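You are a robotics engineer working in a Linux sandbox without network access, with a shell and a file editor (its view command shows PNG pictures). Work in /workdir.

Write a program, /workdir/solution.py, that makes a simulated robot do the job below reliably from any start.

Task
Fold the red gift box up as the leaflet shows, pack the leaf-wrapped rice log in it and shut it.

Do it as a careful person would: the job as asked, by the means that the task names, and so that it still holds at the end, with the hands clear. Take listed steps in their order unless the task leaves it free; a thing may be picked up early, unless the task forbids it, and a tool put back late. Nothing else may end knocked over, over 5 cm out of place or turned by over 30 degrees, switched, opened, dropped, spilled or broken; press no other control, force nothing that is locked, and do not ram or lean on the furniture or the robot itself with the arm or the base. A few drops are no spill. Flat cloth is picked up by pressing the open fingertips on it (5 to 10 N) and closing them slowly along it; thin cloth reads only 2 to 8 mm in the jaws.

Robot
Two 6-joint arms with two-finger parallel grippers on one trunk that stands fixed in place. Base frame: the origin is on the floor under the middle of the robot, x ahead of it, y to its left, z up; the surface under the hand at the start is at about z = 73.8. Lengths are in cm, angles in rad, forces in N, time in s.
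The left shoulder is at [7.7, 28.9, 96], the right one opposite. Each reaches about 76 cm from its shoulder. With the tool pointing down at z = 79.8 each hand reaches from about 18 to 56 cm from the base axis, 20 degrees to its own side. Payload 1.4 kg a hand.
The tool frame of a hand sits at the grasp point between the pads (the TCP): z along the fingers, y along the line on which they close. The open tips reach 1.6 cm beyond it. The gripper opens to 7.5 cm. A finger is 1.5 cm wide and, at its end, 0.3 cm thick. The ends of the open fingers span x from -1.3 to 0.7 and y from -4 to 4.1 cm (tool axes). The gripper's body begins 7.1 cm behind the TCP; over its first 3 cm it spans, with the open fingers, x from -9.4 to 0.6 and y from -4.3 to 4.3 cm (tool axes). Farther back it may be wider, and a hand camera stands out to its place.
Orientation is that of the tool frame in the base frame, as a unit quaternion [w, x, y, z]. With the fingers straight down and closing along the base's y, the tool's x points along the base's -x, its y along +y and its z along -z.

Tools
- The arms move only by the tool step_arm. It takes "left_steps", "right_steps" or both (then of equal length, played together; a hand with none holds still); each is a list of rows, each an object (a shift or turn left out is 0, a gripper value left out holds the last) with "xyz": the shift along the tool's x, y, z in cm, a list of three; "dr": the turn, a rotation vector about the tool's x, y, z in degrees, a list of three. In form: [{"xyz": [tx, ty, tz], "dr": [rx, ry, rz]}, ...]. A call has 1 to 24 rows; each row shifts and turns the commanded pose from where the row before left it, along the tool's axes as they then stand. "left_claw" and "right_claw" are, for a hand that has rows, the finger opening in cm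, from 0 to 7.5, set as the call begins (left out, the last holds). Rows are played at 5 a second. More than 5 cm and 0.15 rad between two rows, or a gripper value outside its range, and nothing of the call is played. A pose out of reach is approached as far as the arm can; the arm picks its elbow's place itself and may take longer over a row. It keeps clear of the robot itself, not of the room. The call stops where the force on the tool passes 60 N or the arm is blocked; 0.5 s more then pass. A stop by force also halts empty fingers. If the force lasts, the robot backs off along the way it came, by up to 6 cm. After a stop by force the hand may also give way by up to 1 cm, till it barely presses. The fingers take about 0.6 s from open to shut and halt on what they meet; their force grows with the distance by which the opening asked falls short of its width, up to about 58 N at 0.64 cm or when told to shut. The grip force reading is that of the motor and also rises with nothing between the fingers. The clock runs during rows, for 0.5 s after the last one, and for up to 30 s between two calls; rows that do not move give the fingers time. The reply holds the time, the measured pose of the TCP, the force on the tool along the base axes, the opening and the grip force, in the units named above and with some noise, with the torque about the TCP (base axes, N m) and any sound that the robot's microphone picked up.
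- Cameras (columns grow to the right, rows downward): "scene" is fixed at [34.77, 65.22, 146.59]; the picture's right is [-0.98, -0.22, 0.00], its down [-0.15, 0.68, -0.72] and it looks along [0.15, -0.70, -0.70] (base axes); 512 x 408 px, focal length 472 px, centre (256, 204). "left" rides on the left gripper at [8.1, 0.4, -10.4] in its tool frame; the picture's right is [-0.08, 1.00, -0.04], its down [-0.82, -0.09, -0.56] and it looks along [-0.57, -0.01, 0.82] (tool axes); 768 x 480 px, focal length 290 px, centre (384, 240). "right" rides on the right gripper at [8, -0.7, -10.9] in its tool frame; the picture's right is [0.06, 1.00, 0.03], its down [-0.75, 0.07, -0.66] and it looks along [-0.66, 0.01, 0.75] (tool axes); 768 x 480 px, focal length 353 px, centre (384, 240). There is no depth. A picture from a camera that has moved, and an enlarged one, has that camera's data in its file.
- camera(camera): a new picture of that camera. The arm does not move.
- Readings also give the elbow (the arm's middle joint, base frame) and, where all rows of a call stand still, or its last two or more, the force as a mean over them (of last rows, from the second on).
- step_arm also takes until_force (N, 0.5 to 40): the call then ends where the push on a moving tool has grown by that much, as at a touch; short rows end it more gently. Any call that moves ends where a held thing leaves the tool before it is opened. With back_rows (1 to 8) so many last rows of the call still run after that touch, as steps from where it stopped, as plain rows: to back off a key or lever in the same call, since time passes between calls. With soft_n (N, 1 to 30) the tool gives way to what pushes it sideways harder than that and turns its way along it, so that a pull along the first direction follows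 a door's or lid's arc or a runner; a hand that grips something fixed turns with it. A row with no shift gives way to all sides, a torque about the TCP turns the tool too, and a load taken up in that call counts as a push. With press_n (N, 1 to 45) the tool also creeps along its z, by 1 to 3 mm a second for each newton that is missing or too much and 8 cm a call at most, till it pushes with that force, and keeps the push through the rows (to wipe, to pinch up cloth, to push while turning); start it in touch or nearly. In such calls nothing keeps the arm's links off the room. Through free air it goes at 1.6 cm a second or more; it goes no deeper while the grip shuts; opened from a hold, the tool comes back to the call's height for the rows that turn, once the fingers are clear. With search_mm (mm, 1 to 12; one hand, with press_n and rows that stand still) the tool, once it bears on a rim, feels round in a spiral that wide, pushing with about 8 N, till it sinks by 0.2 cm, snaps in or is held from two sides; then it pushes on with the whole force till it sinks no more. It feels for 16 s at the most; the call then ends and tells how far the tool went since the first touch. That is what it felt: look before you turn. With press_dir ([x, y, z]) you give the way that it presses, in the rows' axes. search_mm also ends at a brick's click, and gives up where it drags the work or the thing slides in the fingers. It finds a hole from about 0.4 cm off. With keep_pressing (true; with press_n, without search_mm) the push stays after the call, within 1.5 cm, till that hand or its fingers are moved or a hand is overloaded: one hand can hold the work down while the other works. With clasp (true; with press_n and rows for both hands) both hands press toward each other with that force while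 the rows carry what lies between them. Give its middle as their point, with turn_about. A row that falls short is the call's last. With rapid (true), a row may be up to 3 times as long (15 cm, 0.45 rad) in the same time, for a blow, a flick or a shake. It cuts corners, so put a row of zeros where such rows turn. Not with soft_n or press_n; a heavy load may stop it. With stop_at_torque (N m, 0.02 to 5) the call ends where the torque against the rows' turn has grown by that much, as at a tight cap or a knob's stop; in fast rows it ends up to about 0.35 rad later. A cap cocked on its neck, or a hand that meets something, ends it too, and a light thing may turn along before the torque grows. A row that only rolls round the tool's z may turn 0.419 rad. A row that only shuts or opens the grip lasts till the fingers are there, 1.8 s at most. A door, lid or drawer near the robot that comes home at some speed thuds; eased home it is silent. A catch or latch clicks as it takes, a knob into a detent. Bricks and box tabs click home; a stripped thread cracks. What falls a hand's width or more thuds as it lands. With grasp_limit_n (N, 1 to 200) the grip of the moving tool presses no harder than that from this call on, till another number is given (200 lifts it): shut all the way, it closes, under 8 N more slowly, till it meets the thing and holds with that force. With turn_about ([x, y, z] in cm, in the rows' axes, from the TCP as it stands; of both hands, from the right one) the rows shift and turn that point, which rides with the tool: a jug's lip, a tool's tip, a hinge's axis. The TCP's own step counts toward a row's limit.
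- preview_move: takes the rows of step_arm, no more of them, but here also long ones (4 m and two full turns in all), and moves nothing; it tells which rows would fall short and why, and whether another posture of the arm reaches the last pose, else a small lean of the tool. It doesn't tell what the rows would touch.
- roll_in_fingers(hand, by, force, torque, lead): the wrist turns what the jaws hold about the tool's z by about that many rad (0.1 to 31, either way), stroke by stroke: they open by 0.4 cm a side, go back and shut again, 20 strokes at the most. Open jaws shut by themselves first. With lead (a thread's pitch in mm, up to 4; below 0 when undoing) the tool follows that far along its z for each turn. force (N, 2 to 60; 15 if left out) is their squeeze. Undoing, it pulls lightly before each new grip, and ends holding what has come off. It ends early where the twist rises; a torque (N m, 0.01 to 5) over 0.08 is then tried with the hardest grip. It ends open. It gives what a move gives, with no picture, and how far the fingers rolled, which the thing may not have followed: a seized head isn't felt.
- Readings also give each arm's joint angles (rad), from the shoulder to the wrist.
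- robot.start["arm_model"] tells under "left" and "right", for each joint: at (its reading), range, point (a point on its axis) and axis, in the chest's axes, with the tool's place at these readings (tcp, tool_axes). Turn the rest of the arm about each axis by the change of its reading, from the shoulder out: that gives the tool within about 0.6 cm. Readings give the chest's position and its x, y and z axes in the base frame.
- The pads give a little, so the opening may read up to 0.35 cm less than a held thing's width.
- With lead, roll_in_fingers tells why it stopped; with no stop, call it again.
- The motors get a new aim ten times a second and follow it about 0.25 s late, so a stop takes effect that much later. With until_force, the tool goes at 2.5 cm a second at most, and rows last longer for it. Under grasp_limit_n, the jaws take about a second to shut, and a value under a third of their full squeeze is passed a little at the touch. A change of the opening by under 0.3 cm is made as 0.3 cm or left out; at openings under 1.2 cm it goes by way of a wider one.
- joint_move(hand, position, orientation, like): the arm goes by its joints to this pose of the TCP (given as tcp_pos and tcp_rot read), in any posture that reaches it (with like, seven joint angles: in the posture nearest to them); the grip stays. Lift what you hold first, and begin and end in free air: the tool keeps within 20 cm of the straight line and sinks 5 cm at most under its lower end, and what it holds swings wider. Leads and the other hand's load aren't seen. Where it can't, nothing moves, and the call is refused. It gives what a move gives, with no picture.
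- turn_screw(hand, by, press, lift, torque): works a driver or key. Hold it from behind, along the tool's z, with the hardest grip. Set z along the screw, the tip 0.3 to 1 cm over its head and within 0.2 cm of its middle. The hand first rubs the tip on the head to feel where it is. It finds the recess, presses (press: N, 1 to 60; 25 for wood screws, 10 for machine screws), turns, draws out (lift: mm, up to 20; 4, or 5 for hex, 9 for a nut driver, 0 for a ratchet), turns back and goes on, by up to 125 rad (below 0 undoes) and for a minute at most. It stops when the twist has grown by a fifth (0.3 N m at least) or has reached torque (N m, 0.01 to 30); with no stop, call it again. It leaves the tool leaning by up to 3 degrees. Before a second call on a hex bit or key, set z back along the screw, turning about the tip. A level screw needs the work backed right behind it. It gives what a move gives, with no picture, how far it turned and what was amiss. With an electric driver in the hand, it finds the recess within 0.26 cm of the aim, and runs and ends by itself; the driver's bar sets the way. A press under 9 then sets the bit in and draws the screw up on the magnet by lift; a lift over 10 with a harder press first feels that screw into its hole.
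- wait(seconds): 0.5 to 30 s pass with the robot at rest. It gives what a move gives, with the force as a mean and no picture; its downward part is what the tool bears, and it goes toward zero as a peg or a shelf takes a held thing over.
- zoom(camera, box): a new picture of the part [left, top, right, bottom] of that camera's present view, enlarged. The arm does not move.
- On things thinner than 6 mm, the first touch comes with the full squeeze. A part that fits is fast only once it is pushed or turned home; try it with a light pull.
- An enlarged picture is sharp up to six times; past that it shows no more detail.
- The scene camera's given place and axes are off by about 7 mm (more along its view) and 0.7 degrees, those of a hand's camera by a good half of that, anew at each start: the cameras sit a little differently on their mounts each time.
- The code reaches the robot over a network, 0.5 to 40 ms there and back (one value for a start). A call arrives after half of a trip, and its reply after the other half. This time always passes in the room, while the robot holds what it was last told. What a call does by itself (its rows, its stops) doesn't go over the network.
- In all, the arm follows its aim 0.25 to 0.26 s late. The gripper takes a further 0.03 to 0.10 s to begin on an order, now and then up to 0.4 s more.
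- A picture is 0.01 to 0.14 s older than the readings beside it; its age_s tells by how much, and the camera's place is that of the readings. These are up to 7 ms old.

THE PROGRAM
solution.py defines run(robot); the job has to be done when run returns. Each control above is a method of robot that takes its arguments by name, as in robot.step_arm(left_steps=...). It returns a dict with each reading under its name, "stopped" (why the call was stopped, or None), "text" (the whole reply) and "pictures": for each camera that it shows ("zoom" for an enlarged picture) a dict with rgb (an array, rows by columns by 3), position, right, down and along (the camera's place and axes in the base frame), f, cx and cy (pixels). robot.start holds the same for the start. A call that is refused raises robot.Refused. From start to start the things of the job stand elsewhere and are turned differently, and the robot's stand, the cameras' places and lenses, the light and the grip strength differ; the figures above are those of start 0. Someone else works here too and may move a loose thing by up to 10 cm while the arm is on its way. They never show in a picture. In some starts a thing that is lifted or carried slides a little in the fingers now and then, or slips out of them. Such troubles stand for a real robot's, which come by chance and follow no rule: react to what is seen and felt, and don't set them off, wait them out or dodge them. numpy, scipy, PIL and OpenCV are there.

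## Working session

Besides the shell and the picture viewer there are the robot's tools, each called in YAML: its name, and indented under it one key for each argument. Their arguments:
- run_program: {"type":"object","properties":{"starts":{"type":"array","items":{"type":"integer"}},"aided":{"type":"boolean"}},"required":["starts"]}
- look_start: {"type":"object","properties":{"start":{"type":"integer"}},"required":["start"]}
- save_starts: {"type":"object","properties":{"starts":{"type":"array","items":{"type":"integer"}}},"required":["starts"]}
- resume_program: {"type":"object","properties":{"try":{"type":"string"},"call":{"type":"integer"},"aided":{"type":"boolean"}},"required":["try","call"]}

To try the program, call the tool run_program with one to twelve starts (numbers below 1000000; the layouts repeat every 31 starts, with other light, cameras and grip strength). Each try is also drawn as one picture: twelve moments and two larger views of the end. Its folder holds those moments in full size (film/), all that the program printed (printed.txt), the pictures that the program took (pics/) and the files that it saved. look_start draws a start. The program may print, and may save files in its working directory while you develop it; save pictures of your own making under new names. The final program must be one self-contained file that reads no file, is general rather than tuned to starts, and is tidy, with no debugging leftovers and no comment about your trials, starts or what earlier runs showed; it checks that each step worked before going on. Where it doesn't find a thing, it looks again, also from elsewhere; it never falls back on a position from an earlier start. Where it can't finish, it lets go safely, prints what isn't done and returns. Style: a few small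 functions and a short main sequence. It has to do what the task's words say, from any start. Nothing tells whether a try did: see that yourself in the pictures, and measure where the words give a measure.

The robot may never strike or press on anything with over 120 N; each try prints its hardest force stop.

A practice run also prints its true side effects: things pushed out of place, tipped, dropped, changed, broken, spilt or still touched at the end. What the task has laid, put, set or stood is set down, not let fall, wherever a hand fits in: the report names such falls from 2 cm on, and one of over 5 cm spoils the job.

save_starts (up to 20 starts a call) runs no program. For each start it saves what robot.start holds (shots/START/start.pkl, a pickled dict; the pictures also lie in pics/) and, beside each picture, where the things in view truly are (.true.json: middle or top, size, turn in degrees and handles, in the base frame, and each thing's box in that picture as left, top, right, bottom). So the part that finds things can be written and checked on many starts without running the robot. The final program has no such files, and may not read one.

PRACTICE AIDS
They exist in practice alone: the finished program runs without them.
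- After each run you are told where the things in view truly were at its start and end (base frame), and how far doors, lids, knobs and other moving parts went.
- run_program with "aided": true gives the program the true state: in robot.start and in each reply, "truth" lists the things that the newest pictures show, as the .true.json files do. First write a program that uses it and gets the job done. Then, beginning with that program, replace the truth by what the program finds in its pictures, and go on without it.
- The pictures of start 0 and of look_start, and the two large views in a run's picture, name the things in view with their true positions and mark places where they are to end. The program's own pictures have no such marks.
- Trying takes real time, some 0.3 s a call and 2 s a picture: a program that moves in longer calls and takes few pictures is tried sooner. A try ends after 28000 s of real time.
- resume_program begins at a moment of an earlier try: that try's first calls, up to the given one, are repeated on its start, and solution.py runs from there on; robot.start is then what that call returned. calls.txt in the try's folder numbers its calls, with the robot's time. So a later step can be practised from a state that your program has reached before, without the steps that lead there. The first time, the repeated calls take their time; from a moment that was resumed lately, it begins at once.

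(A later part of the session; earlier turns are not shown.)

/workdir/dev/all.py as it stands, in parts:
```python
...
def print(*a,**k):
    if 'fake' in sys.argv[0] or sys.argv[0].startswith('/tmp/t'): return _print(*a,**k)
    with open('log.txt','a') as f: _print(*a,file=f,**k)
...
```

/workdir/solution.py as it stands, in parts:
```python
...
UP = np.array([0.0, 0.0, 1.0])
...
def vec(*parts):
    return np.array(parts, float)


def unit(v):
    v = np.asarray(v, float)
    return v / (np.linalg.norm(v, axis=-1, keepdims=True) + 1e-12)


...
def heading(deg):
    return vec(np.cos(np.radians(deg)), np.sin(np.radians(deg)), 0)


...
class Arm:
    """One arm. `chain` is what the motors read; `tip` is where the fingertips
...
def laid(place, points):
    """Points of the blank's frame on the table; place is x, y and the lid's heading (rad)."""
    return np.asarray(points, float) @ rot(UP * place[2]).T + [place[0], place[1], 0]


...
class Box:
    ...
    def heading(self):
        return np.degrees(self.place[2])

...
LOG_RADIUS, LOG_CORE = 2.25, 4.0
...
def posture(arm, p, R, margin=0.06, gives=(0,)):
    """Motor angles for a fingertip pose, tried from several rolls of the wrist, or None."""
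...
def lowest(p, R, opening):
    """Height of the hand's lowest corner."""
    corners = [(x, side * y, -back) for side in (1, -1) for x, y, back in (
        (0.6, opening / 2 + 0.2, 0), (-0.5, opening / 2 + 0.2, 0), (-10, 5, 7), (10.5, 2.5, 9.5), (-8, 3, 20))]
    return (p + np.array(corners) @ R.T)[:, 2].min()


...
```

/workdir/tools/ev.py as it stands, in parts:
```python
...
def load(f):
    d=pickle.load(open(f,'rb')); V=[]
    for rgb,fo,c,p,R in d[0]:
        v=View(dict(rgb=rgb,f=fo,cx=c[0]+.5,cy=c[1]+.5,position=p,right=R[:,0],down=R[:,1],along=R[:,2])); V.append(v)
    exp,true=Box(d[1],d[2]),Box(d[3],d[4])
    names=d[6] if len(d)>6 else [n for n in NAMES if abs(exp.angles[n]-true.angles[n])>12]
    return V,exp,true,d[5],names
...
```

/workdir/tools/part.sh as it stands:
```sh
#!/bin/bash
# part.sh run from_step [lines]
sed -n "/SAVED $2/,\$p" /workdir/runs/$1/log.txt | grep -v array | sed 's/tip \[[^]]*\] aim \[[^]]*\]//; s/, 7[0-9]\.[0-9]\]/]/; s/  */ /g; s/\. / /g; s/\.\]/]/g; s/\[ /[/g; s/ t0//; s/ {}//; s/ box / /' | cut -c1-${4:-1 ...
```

```bash
cd /workdir && for s in 39 42 8 11; do echo == $s; cut -c1-220 runs/105_start$s/log.txt; done
```

```text
== 39
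[55.31 -6.66  1.12] [ 0.49 -0.12 -0.87]
4.40/0.0 z4.5 F-1 | 4.43/1.4 z3.4 F3 | 4.43/1.2 z1.2 F0 | 4.43/1.4 z1.1 F0 | 4.40/0.1 z4.8 F-2 | log [54.4, -6.9, 76.1] t0
4.29/0.1 z4.9 F1 | 4.24/0.7 z3.3 F4 | 4.27/2.4 z1.3 F0 | 4.27/2.3 z1.1 F0 | 4.21/0.2 z4.9 F-0 | log [53.6, -7.5, 76.1] t0
4.10/0.1 z4.9 F-1 | 4.13/1.5 z3.3 F7 | 4.13/2.1 z3.3 F4 | 4.13/1.8 z3.3 F4 | 4.10/0.2 z5.0 F0 | log [53.7, -7.3, 76.1] t0
4.00/0.1 z5.1 F-1 | 3.94/1.5 z3.5 F3 | 3.97/1.6 z3.3 F5 | 3.94/1.9 z3.4 F4 | 3.92/0.0 z4.9 F-1 | log [53.7, -7.0, 76.1] t0
3.81/0.0 z5.0 F-1 | 3.81/0.8 z3.5 F3 | 3.83/2.4 z3.3 F5 | 3.83/2.0 z3.4 F3 | 3.81/0.0 z4.8 F-2 | log [53.8, -6.8, 76.1] t0
3.70/0.0 z5.0 F-1 | 3.48/0.8 z3.7 F5 | 3.56/2.7 z3.5 F5 | 3.56/2.5 z3.5 F5 | 3.51/0.1 z4.9 F-2 | log [54.0, -6.6, 76.1] t0
3.51/0.1 z5.1 F-2 | 3.54/1.6 z3.6 F6 | 3.54/2.3 z3.5 F5 | 3.54/2.1 z3.4 F5 | 3.51/0.0 z4.9 F-2 | log [54.1, -6.4, 76.1] t0
3.35/0.2 z4.9 F-0 | 3.38/1.2 z3.7 F4 | 3.35/2.4 z3.6 F4 | 3.35/2.3 z3.6 F6 | 3.32/0.0 z5.1 F-1 | log [54.1, -6.2, 76.1] t0
== 42
[ 51.8  -13.74   0.95] [ 0.  0. -1.]
4.40/0.1 z5.1 F1 | 4.42/1.0 z3.0 F4 | 4.38/0.1 z0.8 F-0 | 4.38/0.1 z0.7 F-1 | 4.38/0.1 z5.0 F0 | log [52.0, -12.9, 76.2] t0
4.29/0.1 z5.3 F1 | 4.29/0.1 z1.4 F2 | 4.29/0.3 z0.7 F-3 | 4.29/0.0 z0.7 F2 | 4.29/0.0 z5.0 F-1 | log [52.0, -12.9, 76.2] t0
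4.10/0.1 z5.2 F2 | 4.10/1.0 z1.9 F1 | 4.10/0.7 z0.9 F-1 | 4.10/0.3 z0.8 F-2 | 4.10/0.0 z5.0 F-1 | log [51.8, -13.0, 76.2] t0
3.98/0.1 z5.1 F1 | 3.98/0.0 z1.9 F2 | 3.98/0.1 z0.7 F0 | 3.98/0.1 z0.7 F-0 | 3.98/0.0 z5.3 F-1 | log [51.9, -13.0, 76.2] t0
3.79/0.1 z5.3 F0 | 3.79/0.1 z1.5 F2 | 3.79/0.0 z0.7 F-1 | 3.79/0.1 z0.8 F-2 | 3.79/0.1 z5.0 F-1 | log [51.8, -13.0, 76.2] t0
3.70/0.1 z5.2 F2 | 3.70/8.6 z1.7 F2 |    !! 101 stopped in row 1 (right hand): the held thing left the tool; the commanded pose is now the stopped in row 1 (right hand): the held thing left the tool; the commanded pose i
3.62/0.0 z0.8 F-1 | 3.62/0.1 z0.8 F-2 | 3.62/0.1 z5.0 F-1 | log [51.8, -13.0, 76.2] t0
3.50/0.1 z5.1 F3 | 3.50/0.5 z1.6 F2 | 3.50/0.0 z0.7 F-1 | 3.50/0.0 z0.8 F-2 | 3.50/0.0 z5.0 F-1 | log [51.7, -13.0, 76.2] t0
3.34/0.0 z5.3 F2 | 3.38/1.3 z2.5 F3 | 3.38/0.7 z0.9 F-2 | 3.36/1.2 z0.9 F-1 | 3.34/0.1 z5.4 F-1 | log [51.0, -13.4, 76.2] t0
== 8
[55.24 -6.84  1.12] [ 0.49 -0.12 -0.87]
4.39/0.0 z4.7 F-1 | 4.44/2.6 z3.5 F4 | 4.44/2.1 z1.8 F1 | 4.44/1.6 z1.5 F0 | 4.44/1.6 z4.2 F-3 | log [54.3, -6.9, 78.5] t1
4.30/0.1 z5.3 F0 | 4.30/0.1 z3.9 F6 | 4.30/0.0 z3.8 F7 | 4.30/0.0 z3.7 F7 | 4.30/0.1 z5.3 F-1 | log [54.9, -6.7, 76.1] t0
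4.10/0.2 z4.7 F1 | 4.10/0.5 z3.7 F3 | 4.13/1.8 z3.5 F5 | 4.13/2.0 z3.5 F4 | 4.10/0.1 z5.2 F-2 | log [55.6, -5.9, 76.1] t0
4.01/0.0 z4.5 F-0 | 3.98/1.2 z3.7 F4 | 4.01/1.6 z3.6 F5 | 3.98/1.4 z3.6 F5 | 3.96/0.0 z5.4 F-0 | log [56.1, -5.3, 76.1] t0
3.84/0.1 z4.8 F-1 | 3.79/0.9 z3.8 F4 | 3.82/2.4 z3.6 F5 | 3.82/2.0 z3.7 F4 | 3.79/0.1 z5.0 F-1 | log [56.4, -4.7, 76.1] t0
3.67/0.0 z4.8 F-1 | 3.70/1.2 z3.8 F4 | 3.65/2.3 z3.7 F5 | 3.65/1.5 z3.7 F5 | 3.60/0.1 z5.1 F-1 | log [57.0, -4.0, 76.1] t0
3.50/0.0 z4.5 F1 | 3.50/0.4 z3.9 F5 | 3.53/1.0 z3.9 F6 | 3.55/1.9 z3.9 F5 | 3.50/0.0 z5.2 F-2 | log [58.3, -3.4, 76.1] t0
3.38/0.0 z4.5 F-2 | 3.38/0.3 z4.0 F3 | 3.36/0.5 z3.9 F3 | 3.38/1.3 z4.0 F5 | 3.36/0.0 z5.2 F-1 | log [59.2, -2.8, 76.1] t0
== 11
[ 52.04 -12.44   0.95] [ 0.  0. -1.]
4.39/0.0 z5.1 F2 | 4.39/0.3 z3.0 F5 | 4.45/3.2 z1.7 F2 | 4.45/2.2 z1.4 F0 | 4.45/2.2 z4.2 F-3 | log [51.3, -13.4, 78.8] t1
4.30/0.0 z5.2 F1 | 4.15/2.0 z3.1 F0 | 4.26/0.8 z3.0 F7 | 4.26/1.2 z3.0 F6 | 4.25/0.0 z5.1 F-1 | log [52.2, -13.4, 76.2] t0
4.10/0.1 z5.2 F2 | 4.11/0.1 z3.1 F8 | 4.13/1.5 z3.1 F7 | 4.13/1.8 z3.0 F6 | 4.10/0.1 z5.0 F-2 | log [52.9, -13.2, 76.2] t0
4.00/0.1 z5.0 F2 | 4.00/0.5 z3.4 F6 | 3.82/2.5 z3.3 F3 | 3.80/1.2 z3.3 F7 | 3.78/0.0 z5.1 F-0 | log [53.8, -11.9, 76.2] t0
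3.78/0.1 z4.8 F1 | 3.78/0.0 z3.4 F5 | 3.80/1.2 z3.2 F6 | 3.80/0.3 z3.3 F6 | 3.78/0.2 z4.8 F-1 | log [54.5, -11.5, 76.2] t0
3.68/0.0 z4.4 F1 | 3.68/0.3 z3.9 F7 | 3.65/0.6 z3.4 F6 | 3.65/1.3 z3.4 F7 | 3.63/0.1 z4.8 F-1 | log [54.9, -11.4, 76.2] t0
3.50/0.1 z4.5 F-1 | 3.50/0.0 z3.9 F8 | 3.54/1.6 z3.5 F5 | 3.51/0.5 z3.5 F6 | 3.50/0.0 z4.8 F-2 | log [56.0, -10.7, 76.2] t0
3.34/0.2 z4.6 F1 | 3.35/0.1 z4.0 F5 | 3.34/0.1 z3.9 F8 | 3.34/0.1 z3.9 F7 | 3.34/0.0 z5.2 F-2 | log [56.8, -9.7, 76.2] t0
```

```bash
cd /workdir; sed -n '/^@guarded/,$p' runs/103_start11/solution.py | tail -30; cut -c1-200 runs/103_start11/log.txt | head -50; cut -c1-200 runs/103_start42/log.txt | head -50
```

```text
@guarded
def run(robot):
    global close_softly
    rig=Rig(Spy(robot)); RIG[:]=[rig]
    n=int(os.getcwd().split('start')[-1])
    calibrate(rig); spot=spot_log(rig)
    close_softly=lambda rig,arm: True
    arm,(p,R)=pick_log(rig,lambda log:[(rig.right,plan_carry(rig.right,log,[spot],(0,10,-10,20,-20)))])
    out=[]
    def snap():
        p=robot.camera(camera='right')['pictures']['right']; return p.get('age_s'),p['rgb'][360:].copy()
    for o in (7.0,6.4,5.8,5.2):
        r=robot.step_arm(right_steps=[{}]*3,right_claw=o); out.append(('cal',r['right_grip_width'],[snap()]))
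    M=[(4.25,3.5)]*18 if n==42 else [(0,1)]*7+[(0,4.5)]*11
    for k,(target,lim) in enumerate(M):
        robot.step_arm(right_steps=[{"xyz":[0,0,-0.02]},{},{}],right_claw=6.3+0.05*(k%6),grasp_limit_n=200)
        r=robot.step_arm(right_steps=[{"xyz":[0,0,0.02]}],right_claw=target,grasp_limit_n=lim)
        time.sleep(max(0,(r['right_grip_width']-4.9)/1.5))
        S=[]
        for _ in range(24): S.append(snap()); time.sleep(0.05)
        r2=robot.wait(seconds=0.5)
        out.append(((target,lim),(round(r2['time']-r['time'],1),r2['right_grip_width'],r2['right_grip_force']),S))
    robot.step_arm(right_steps=[{}],right_claw=7.5,grasp_limit_n=200)
    pickle.dump(out,open('trace.pkl','wb'))cut: runs/103_start11/log.txt: No such file or directory
cut: runs/103_start42/log.txt: No such file or directory
```

```bash
cd /workdir && ls -t /tmp/*.py | head -8; grep -l trace.pkl /tmp/*.py; f=$(grep -l trace.pkl /tmp/*.py | xargs ls -t | head -1); cat $f
```

```text
/tmp/grip7.py
/tmp/grip6.py
/tmp/tr2.py
/tmp/grip5.py
/tmp/grip4.py
/tmp/grip.py
/tmp/tr.py
/tmp/grip3.py
/tmp/grip3.py
/tmp/grip5.py
/tmp/tr.py
/tmp/tr2.py
import pickle,numpy as np,sys,cv2
out=pickle.load(open('runs/%s/trace.pkl'%sys.argv[1],'rb'))
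ref=out[3][2][0][1]; 
def best():
    res=[]
    for x in range(40,700,20):
        for y in (10,40,70):
            t=ref[y:y+40,x:x+40]; c=[]
            for k,o,s in out[:4]:
                m=cv2.matchTemplate(s[0][1],t,cv2.TM_CCOEFF_NORMED); _,v,_,l=cv2.minMaxLoc(m); c.append((l[0],o,v))
            c=np.array(c); f=np.polyfit(c[:,1],c[:,0],1)
            if abs(f[0])>12 and abs(np.polyval(f,c[:,1])-c[:,0]).max()<1.2: res.append((c[:,2].min(),x,y,f))
    return max(res,key=lambda r:r[0])
v,x,y,f=best(); print(v,x,y,f); t=ref[y:y+40,x:x+40]
def op(im):
    m=cv2.matchTemplate(im[:,max(x-80,0):x+120],t,cv2.TM_CCOEFF_NORMED); l=cv2.minMaxLoc(m)[3]; r=m[l[1]]; i=min(max(l[0],1),len(r)-2)
    return (max(x-80,0)+i+0.5*(r[i-1]-r[i+1])/(r[i-1]-2*r[i]+r[i+1])-f[1])/f[0]
for k,o,S in out[4:]:
    a=[op(s[1]) for s in S]; s=''; last=9
    for w in a: s+=' %.2f'%w if abs(w-last)>0.035 else '.'; last=w if abs(w-last)>0.035 else last
    print(k,o,s)
```

```bash
cd /workdir && python3 /tmp/tr2.py 103_start11; python3 /tmp/tr2.py 103_start42
```

```text
0.988996684551239 460 10 [ 12.72954281 393.88161273]
(0, 1) (3.5, 4.52, 1.3)  4.48.......................
(0, 1) (3.4, 4.54, 1.0)  4.48.......................
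(0, 1) (3.5, 4.39, 3.7)  4.33. 4.40 4.33....................
(0, 1) (3.5, 4.45, 1.7)  4.41.......................
(0, 1) (3.4, 4.47, 1.7)  4.41.......................
(0, 1) (3.5, 4.5, 1.2)  4.41............... 4.48. 4.41 4.48 4.41 4.48 4.41.
(0, 1) (3.4, 4.52, 0.5)  4.48.......................
(0, 4.5) (3.5, 4.36, 4.5)  4.25.......................
(0, 4.5) (3.5, 4.36, 4.4)  4.33...... 4.25................
(0, 4.5) (3.4, 4.41, 2.5)  4.33 4.40 4.33....... 4.40. 4.33. 4.41 4.33.. 4.41 4.33 4.40. 4.33 4.40
(0, 4.5) (3.5, 4.29, 6.3)  4.25.......................
(0, 4.5) (3.4, 4.32, 5.4)  4.25.......................
(0, 4.5) (3.4, 4.34, 5.2)  4.25.......................
(0, 4.5) (3.4, 4.36, 5.0)  4.25.......................
(0, 4.5) (3.4, 4.36, 4.0)  4.33... 4.25...................
(0, 4.5) (3.4, 4.41, 3.2)  4.33.......................
(0, 4.5) (3.5, 4.38, 3.8)  4.33.......................
(0, 4.5) (3.4, 4.32, 5.4)  4.25.......................
0.979767382144928 300 10 [-12.08749041 362.98369148]
(4.25, 3.5) (2.6, 4.26, 5.6)  4.24.......................
(4.25, 3.5) (2.6, 4.34, 2.8)  4.34.......................
(4.25, 3.5) (2.7, 4.32, 2.0)  4.38.......................
(4.25, 3.5) (2.6, 4.34, 3.0)  4.33.......................
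(4.25, 3.5) (2.6, 4.27, 4.7)  4.27.......................
(4.25, 3.5) (2.6, 4.3, 3.8)  4.29.......................
(4.25, 3.5) (2.6, 4.26, 6.3)  4.24.......................
(4.25, 3.5) (2.6, 4.34, 3.2)  4.33.......................
(4.25, 3.5) (2.6, 4.34, 3.1)  4.33.......................
(4.25, 3.5) (2.6, 4.34, 3.1)  4.32.......................
(4.25, 3.5) (2.6, 4.27, 5.2)  4.27.......................
(4.25, 3.5) (2.6, 4.29, 3.9)  4.29.......................
(4.25, 3.5) (2.6, 4.34, 2.4)  4.35.......................
(4.25, 3.5) (2.6, 4.27, 5.4)  4.26.......................
(4.25, 3.5) (2.5, 4.29, 4.2)  4.28.......................
(4.25, 3.5) (2.6, 4.27, 0.0)  4.27 4.21 4.06 3.90 3.64 3.59. 4.19 4.27...............
(4.25, 3.5) (2.5, 4.1, 0.1)  4.08.......................
(4.25, 3.5) (2.6, 4.19, 0.1)  4.19.......................
```

```bash
cd /workdir && ls shots | head -40 | tr '\n' ' '; ls shots/0 shots/0/pics; python3 - <<'EOF'
import json,glob,numpy as np
for s in range(31):
    f=glob.glob('shots/%d/pics/*scene*.true.json'%s)
    if not f: continue
    T=json.load(open(f[0])); T=T if isinstance(T,list) else T.get('things',T)
    d={t['name']:t for t in T}
    l=d['leaf-wrapped rice log']; b=d['red gift box']
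    c=np.array(l.get('centre') or l.get('middle')); 
    near=sorted([(t.get('centre') or t.get('middle'))[:2] for n,t in d.items() if 'gift' not in n and 'log' not in n and (t.get('centre') or t.get('middle'))],key=lambda p:-p[1])[:2]
    print(s,'log',c[:2],'axis',round((l['yaw']+90)%180),'r %.0f way %.0f'%(np.hypot(*(c[:2]-[43,3])),np.degrees(np.arctan2(c[1]-3,c[0]-43))),'box',(b.get('centre') or b.get('middle'))[:2],round(b['yaw']+90),near)
EOF
grep -h "^#.* cal" runs/09[01]_start*/log.txt | cut -c1-100
```

```text
0 1 10 1000 11 12 13 14 15 16 17 18 19 2 20 21 22 23 24 25 26 27 28 29 3 30 31 38 4 5 5000 52 6 62 69 7 77777 8 83 9 shots/0:
pics
start.pkl

shots/0/pics:
000_left.json
000_left.png
000_left.true.json
000_right.json
000_right.png
000_right.true.json
000_scene.json
000_scene.png
000_scene.true.json
0 log [ 56.2 -11.8] axis 18 r 20 way -48 box [42.1, 5.6] 4 [[44.2, -40.7]]
1 log [ 56.4 -15. ] axis 165 r 22 way -53 box [48.5, 17.8] 19 [[47.1, -36.4], [44.5, -45.9]]
2 log [67.4 -9.9] axis 15 r 28 way -28 box [48.2, 11.6] 7 [[54.0, -43.1], [61.7, -47.9]]
3 log [52.4 -5.6] axis 33 r 13 way -42 box [43.4, 20.1] 115 [[46.7, -34.8], [38.6, -44.0]]
4 log [ 48.1 -14.3] axis 120 r 18 way -74 box [42.9, 16.5] -57 [[41.9, -37.8], [50.2, -48.4]]
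5 log [ 69.2 -15.1] axis 142 r 32 way -35 box [43.8, 6.5] -5 [[46.5, -50.6], [42.3, -58.1]]
6 log [ 57.  -15.2] axis 140 r 23 way -52 box [39.5, 6.3] -25 []
7 log [67.1 -1.6] axis 11 r 25 way -11 box [57.2, 23.4] 169 [[53.3, -37.3], [45.4, -50.0]]
8 log [54.9 -6.5] axis 166 r 15 way -39 box [33.5, 9.3] 5 [[40.9, -37.7], [38.2, -46.9]]
9 log [ 39.8 -15.7] axis 58 r 19 way -100 box [34.0, 15.9] -59 [[34.9, -42.4], [29.9, -57.3]]
10 log [ 57.  -20.9] axis 109 r 28 way -60 box [43.4, 14.4] 33 [[38.4, -48.1], [47.7, -49.8]]
11 log [ 51.9 -12.9] axis 85 r 18 way -61 box [40.0, 15.8] -2 [[39.7, -34.9], [33.7, -52.8]]
12 log [67.2 -3.7] axis 72 r 25 way -15 box [45.3, 14.3] 73 [[45.3, -32.1], [31.7, -39.8]]
13 log [55.3 -7.7] axis 147 r 16 way -41 box [49.3, 11.5] 84 [[45.0, -33.2], [63.3, -44.1]]
14 log [ 53.5 -17.8] axis 155 r 23 way -63 box [49.0, 2.4] 118 [[40.8, -48.2], [36.3, -56.9]]
15 log [ 66.4 -16.8] axis 3 r 31 way -40 box [54.5, 19.5] 134 [[48.3, -40.2], [51.1, -51.2]]
16 log [51.7 -5.2] axis 130 r 12 way -43 box [38.5, 12.0] 97 [[42.0, -33.1], [50.2, -37.2]]
17 log [ 46.  -20.4] axis 58 r 24 way -83 box [36.3, 6.3] -5 [[34.2, -47.5], [52.6, -49.0]]
18 log [ 54.4 -21. ] axis 144 r 27 way -65 box [51.4, -1.0] 120 [[44.2, -42.8], [54.0, -45.4]]
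19 log [ 58.4 -22.4] axis 51 r 30 way -59 box [46.8, 1.7] 46 [[41.5, -50.7], [38.9, -61.0]]
20 log [ 57.2 -12.5] axis 116 r 21 way -48 box [42.4, 15.8] -29 [[35.6, -34.4], [46.8, -46.9]]
21 log [ 69.9 -12.1] axis 73 r 31 way -29 box [48.1, 6.6] 1 [[50.3, -46.7], [46.5, -54.7]]
22 log [ 68.3 -17.3] axis 160 r 32 way -39 box [51.3, 6.0] 217 [[46.6, -36.0], [53.4, -44.0]]
23 log [ 56.5 -16.2] axis 134 r 23 way -55 box [53.6, 9.0] 109 [[45.9, -48.0], [40.6, -61.5]]
24 log [ 56.7 -19.7] axis 95 r 27 way -59 box [46.8, 22.2] 42 [[45.3, -36.5], [35.2, -38.9]]
25 log [ 63.2 -14.6] axis 130 r 27 way -41 box [40.6, 5.2] -13 [[45.2, -48.2], [46.0, -58.7]]
26 log [ 53.8 -23.6] axis 106 r 29 way -68 box [43.8, 4.2] 131 [[41.5, -53.3]]
27 log [ 67.9 -16.1] axis 163 r 31 way -37 box [55.3, 8.5] 211 [[57.2, -42.3], [47.7, -47.3]]
28 log [39.6 -4.3] axis 179 r 8 way -115 box [48.3, 23.0] 72 [[40.1, -32.5], [59.9, -43.2]]
29 log [ 72.3 -10.6] axis 169 r 32 way -25 box [42.2, -1.0] 94 [[46.4, -46.2]]
30 log [53.1 -7.7] axis 52 r 15 way -47 box [41.6, 17.1] 86 [[38.3, -37.7], [49.5, -45.6]]
#39 cal [40.39  5.55] 4.0  [43.  3.] [ 61.64 -19.22   0.7 ] box [42.1, 5.6, 73.9] 4 t0 
#39 cal [49.54 17.44] 18.4  [44.67  3.  ] [ 63.31 -19.22   0.7 ] box [48.5, 17.8, 73.4] 19 t0 
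#39 cal [48.38 10.52] 83.1  [43.33  3.  ] [ 61.97 -19.22   0.7 ] box [49.3, 11.5, 74.8] 84 t0 
#46 cal [34.79  6.54] -5.3  [43.  3.] [ 57.5  -22.11   0.52] box [36.3, 6.3, 73.7] -5 t0 
#39 cal [47.46  1.29] 45.9  [44.67  3.  ] [ 63.31 -19.22   0.7 ] box [46.8, 1.7, 74.7] 46 t0 
#39 cal [48.95 11.71] 7.6  [47.  3.] [ 65.64 -19.22   0.7 ] box [48.2, 11.6, 73.5] 7 t0 
#39 cal [48.74  6.97] 0.6  [47.  3.] [ 65.64 -19.22   0.7 ] box [48.1, 6.6, 74.0] 1 t0 
#39 cal [55.67  8.53] -149.0  [46.67  3.  ] [ 65.31 -19.22   0.7 ] box [55.3, 8.5, 73.6] -149 t0 
#39 cal [42.59 20.54] 115.4  [43.  3.] [ 61.64 -19.22   0.7 ] box [43.4, 20.1, 73.6] 115 t0 
#39 cal [57.85 23.75] 168.3  [46.33  3.  ] [ 64.97 -19.22   0.7 ] box [57.2, 23.4, 75.1] 169 t0 
#46 cal [43.34 14.2 ] 32.6  [44.33  3.  ] [ 62.97 -19.22   0.7 ] box [43.4, 14.4, 73.9] 33 t0 
#39 cal [39.78 16.2 ] -1.1  [43.  3.] [ 61.64 -19.22   0.7 ] box [40.0, 15.8, 74.1] -2 t0 
#46 cal [46.03 14.15] 72.5  [43.67  3.  ] [ 62.31 -19.22   0.7 ] box [45.3, 14.3, 74.3] 73 t0 
#39 cal [48.53  2.86] 118.7  [43.33  3.  ] [ 61.97 -19.22   0.7 ] box [49.0, 2.4, 73.9] 118 t0 
#39 cal [54.53 20.06] 134.2  [44.33  3.  ] [ 62.97 -19.22   0.7 ] box [54.5, 19.5, 73.1] 134 t0 
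#39 cal [38.62 11.98] 96.1  [43.  3.] [ 61.64 -19.22   0.7 ] box [38.5, 12.0, 73.2] 97 t0 
#39 cal [50.86 -0.51] 120.6  [44.33  3.  ] [ 62.97 -19.22   0.7 ] box [51.4, -1.0, 73.6] 120 t0 
#39 cal [55.69  8.52] -149.0  [46.67  3.  ] [ 65.31 -19.22   0.7 ] box [55.3, 8.5, 73.6] -149 t0 
#39 cal [43.64  6.31] -5.4  [44.33  3.  ] [ 62.97 -19.22   0.7 ] box [43.8, 6.5, 73.2] -5 t0 
#39 cal [39.74  6.64] -24.4  [43.  3.] [ 61.64 -19.22   0.7 ] box [39.5, 6.3, 73.5] -25 t0 
#39 cal [57.83 23.78] 168.3  [46.33  3.  ] [ 64.97 -19.22   0.7 ] box [57.2, 23.4, 75.1] 169 t0 
#39 cal [33.19  9.39] 4.5  [43.  3.] [ 61.64 -19.22   0.7 ] box [33.5, 9.3, 74.0] 5 t0 
```

```bash
cd /workdir && cat tools/fake.py | head -60; cat tools/ed.py; cat mk.sh; grep -n "def laid" -A6 dev/b_flat.py
```

```text
"""dry run of solution.py's motions with an ideal robot (no physics): python3 tools/fake.py"""
import sys,time,numpy as np
sys.path.insert(0,'/workdir')
import solution as S
def play(self,tracks,claws=None,**o):
    for arm,t in tracks.items():
        arm.aim=arm.q=t[-1]
        if (claws or {}).get(arm) is not None: arm.opening=claws[arm]
    g=gap(self)
    if g<3.5: print('   gap %.1f'%g,[f.name for f in __import__('traceback').extract_stack()[3:-1]])
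    return True
S.Rig.play=play; S.Rig.anchor=lambda *a:None
S.shot=lambda rig,box,tag,arm=None,*a,**k: None
S.own=lambda rig,arm,tag,*a,**k: None
def gap(rig):
    a,b=[x.bulk(x.q) for x in rig.arms]; return (S.cdist(a[:,:3],b[:,:3])-a[:,3:]-b[:,3]).min()
def survey(rig,*a,**k): S.expect(rig,*a,**k); S.stand_by(rig); return rig.box
S.survey=survey; S.pack_log=lambda *a:None; S.save=lambda *a,**k:None; S.say=lambda *a,**k:None
S.Spy.take=lambda s,r:None
class R:
    start={'time':float(sys.argv[1]) if len(sys.argv)>1 else 0}; Refused=Exception
t=time.time(); S.run(R); print('cpu',time.time()-t)
def sub(f,a,b,n=1):
    f='/workdir/dev/'+f; s=open(f).read(); assert a in s,(f,a); open(f,'w').write(s.replace(a,b) if n==0 else s.replace(a,b,n))
def fn(f,name,new):
    """replace a whole top-level function or method"""
    import re
    f='/workdir/dev/'+f; s=open(f).read(); m=re.search(r'^( *)def %s\(.*\n(?:(?:\1 .*)?\n)*'%name,s+'\n',re.M); assert m,name
    old=m.group(0).rstrip('\n'); open(f,'w').write(s.replace(old,new.strip('\n')))
#!/bin/bash
# usage: mk.sh < experiment main
cd /workdir; cat dev/[a-z]_*.py dev/dbg.py > dev/all.py; cat dev/all.py - > solution.py; python3 -m py_compile solution.py
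18:def laid(place, points):
19-    """Points of the blank's frame on the table; place is x, y and the lid's heading (rad)."""
20-    return np.asarray(points, float) @ rot(UP * place[2]).T + [place[0], place[1], 0]
21-
22-
23-def outline_samples():
24-    """Points along the blank's outline, with the outward direction at each."""
```

```bash
cd /workdir && cat > /tmp/t_astride.py <<'EOF'
import sys,pickle,json,glob,numpy as np
sys.path.insert(0,'/workdir')
from solution import *
start=pickle.load(open('shots/0/start.pkl','rb'))
arm=Arm(start,'right'); arm.opening=7.5
print(arm.limits)
def astride(arm, place, lean):
    out = np.r_[place[:2] - arm.points[0, :2], 0]
    z = np.sin(lean) * unit(out) - np.cos(lean) * UP
    y = unit(np.cross(z, heading(np.degrees(place[2]))))
    R = np.c_[np.cross(y, z), y, z]
    p = laid(place, (0,0,LOG_RADIUS)) + 1.3 * z
    return p - z * max(0.5 - lowest(p, R, 5.2), 0) / -z[2], R
for rel in (0,30,60,90,120,150,180,-150,-120,-90,-60,-30):
    row=[]
    for lean in (0,10,20,30,35,40,45,50):
        ok=[d for d in range(30,76) if all(posture(arm,(pr:=astride(arm,vec(*(arm.points[0,:2]+d*heading(15)[:2]),np.radians(15+rel)),np.radians(lean)))[0]+l*UP,pr[1]) is not None for l in (0,6))]
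        p,R=pr; depth=(p[2]-LOG_RADIUS)/R[2,2]
        row.append('%d:%s(%.1f)'%(lean,'%d-%d'%(ok[0],ok[-1]) if ok else '-',depth))
    print(rel,*row)
EOF
python3 /tmp/t_astride.py
```

```text
[[-2.58  3.02]
 [-1.54  2.06]
 [ 0.03  3.05]
 [-1.54  1.54]
 [ 0.03  3.11]
 [-2.06  2.06]]
0 0:-(1.3) 10:-(1.3) 20:-(1.3) 30:-(1.3) 35:-(1.3) 40:-(0.9) 45:-(-0.5) 50:-(-2.2)
30 0:-(1.3) 10:-(1.3) 20:-(1.2) 30:-(0.9) 35:-(0.7) 40:-(0.1) 45:-(-1.4) 50:-(-3.1)
60 0:30-44(1.3) 10:30-49(1.3) 20:30-61(0.9) 30:30-66(0.4) 35:30-67(0.2) 40:30-69(-0.0) 45:31-71(-0.3) 50:33-73(-0.6)
90 0:30-51(1.3) 10:30-55(1.3) 20:30-59(0.8) 30:30-64(0.4) 35:30-66(0.2) 40:30-68(-0.1) 45:30-70(-0.3) 50:31-72(-0.6)
120 0:30-48(1.3) 10:30-53(1.3) 20:30-57(0.9) 30:30-62(0.4) 35:30-64(0.2) 40:30-66(-0.1) 45:30-69(-0.3) 50:31-71(-0.7)
150 0:30-47(1.3) 10:30-51(1.3) 20:30-56(1.1) 30:30-60(0.8) 35:30-62(0.7) 40:30-65(0.5) 45:30-67(0.2) 50:30-69(-0.0)
180 0:30-46(1.3) 10:30-51(1.3) 20:30-55(1.3) 30:30-59(1.3) 35:30-61(1.3) 40:30-64(1.3) 45:30-66(1.3) 50:30-68(-0.3)
-150 0:30-47(1.3) 10:30-51(1.3) 20:30-56(1.1) 30:30-60(0.8) 35:30-62(0.7) 40:30-65(0.5) 45:30-67(0.2) 50:30-69(-0.0)
-120 0:30-48(1.3) 10:30-53(1.3) 20:30-57(0.9) 30:30-62(0.4) 35:30-64(0.2) 40:30-66(-0.1) 45:30-69(-0.3) 50:31-71(-0.7)
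-90 0:30-51(1.3) 10:30-55(1.3) 20:30-59(0.8) 30:30-64(0.4) 35:30-66(0.2) 40:30-68(-0.1) 45:30-70(-0.3) 50:31-72(-0.6)
-60 0:30-44(1.3) 10:30-49(1.3) 20:30-61(0.9) 30:30-66(0.4) 35:30-67(0.2) 40:30-69(-0.0) 45:31-71(-0.3) 50:33-73(-0.6)
-30 0:-(1.3) 10:-(1.3) 20:-(1.2) 30:-(0.9) 35:-(0.7) 40:-(0.1) 45:-(-1.4) 50:-(-3.1)
```

```bash
cd /workdir && grep -n "grasp_limit" bak/091/e_moves.py; grep -h "carried\|packed\|gripped" runs/091_start*/log.txt | cut -c1-120 | head; for s in 5 6 10 14 15 18 12 16; do tools/part.sh 091_start$s pack 6 150; done 2>/dev/null | head -30
```

```text
125:            rig.grip(arm, 0, grasp_limit_n=4.5)
134:    rig.grip(arm, opening, grasp_limit_n=200)
SAVED pack call 697
#704 tuck F [6 -2 2] [42.3, 3.4] 1 F=90 B=91 lid=-2 tuck=110
#715 survey [42.3 3.2] 1 [42.2, 3.5] 1 lid=-13 tuck=61
#729 wing 1.10 F [-3 1 -0] [42.0, 3.2] 1 lid=-3 tuck=67 wL=162
#740 survey [42.1 2.9] 0 [42.0, 3.2] 1 lid=-12 tuck=61 wL=95
#754 wing 1.02 F [-4 -1 0] [41.8, 3.4] 1 lid=-2 tuck=66 wR=163
SAVED pack call 652
#659 tuck F [4 -3 2] [42.1, 4.8] 1 B=91 lid=-2 tuck=108
#670 survey [42.2 5.1] 1 {tuck:60>64} [42.1, 4.8] 1 lid=-11 tuck=60
#684 wing 1.09 F [-2 0 -1] [42.0, 4.8] 1 lid=-2 tuck=64 wL=161
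#695 survey [42 5.1] 2 [42.0, 4.8] 1 lid=-10 tuck=60 wL=93
#709 wing 1.02 F [-2 -2 0] [41.5, 5.0] 1 lid=-2 tuck=66 wR=163
SAVED pack call 765
#772 tuck F [4 -3 2] [42.0, 3.1] -1 B=91 tuck=111
#783 survey [41.7 2.8] -1 {lid:-11>-5 tuck:62>67 iR:179>186} [42.0, 3.1] -1 lid=-11 tuck=62
#797 wing 1.23 F [-3 2 -0] [41.8, 3.2] -1 lid=-4 tuck=71 wL=161
#808 survey [41.4 2.8] -1 [41.8, 3.1] -1 lid=-10 tuck=62 wL=94
#822 wing 1.01 F [-2 -1 -0] [40.8, 3.3] -1 B=90 lid=-5 tuck=73 wR=163
SAVED pack call 614
#621 tuck F [3 -1 3] [40.9, 1.3] 0 F=90 B=91 tuck=104
#632 survey [40.5 1.9] 1 {iR:179>171} [40.9, 1.3] 0 lid=-11 tuck=58
#646 wing 1.01 F [-1 0 0] [40.6, 1.2] 1 lid=-3 tuck=62 wL=167
#657 survey [40 1.7] 2 {iL:179>187 iR:179>169} [40.6, 1.2] 1 lid=-9 tuck=58 wL=97
#671 wing 1.03 F [-3 -1 0] [40.1, 1.4] 1 lid=-6 tuck=64 wR=164
SAVED pack call 602
#609 tuck F [-2 3 1] [42.5, 2.8] 2 B=91 tuck=113
#620 survey [42.6 3.3] 2 [42.5, 2.8] 2 lid=-12 tuck=63
#634 wing 1.09 F [-3 0 0] [42.2, 2.6] 1 F=90 lid=-3 tuck=68 wL=160
#645 survey [42.1 2.9] 1 [42.1, 2.6] 1 lid=-11 tuck=63 wL=93
#659 wing 1.01 F [-1 -1 0] [42.1, 3.0] 2 tuck=66 eBR=90 wR=160
```

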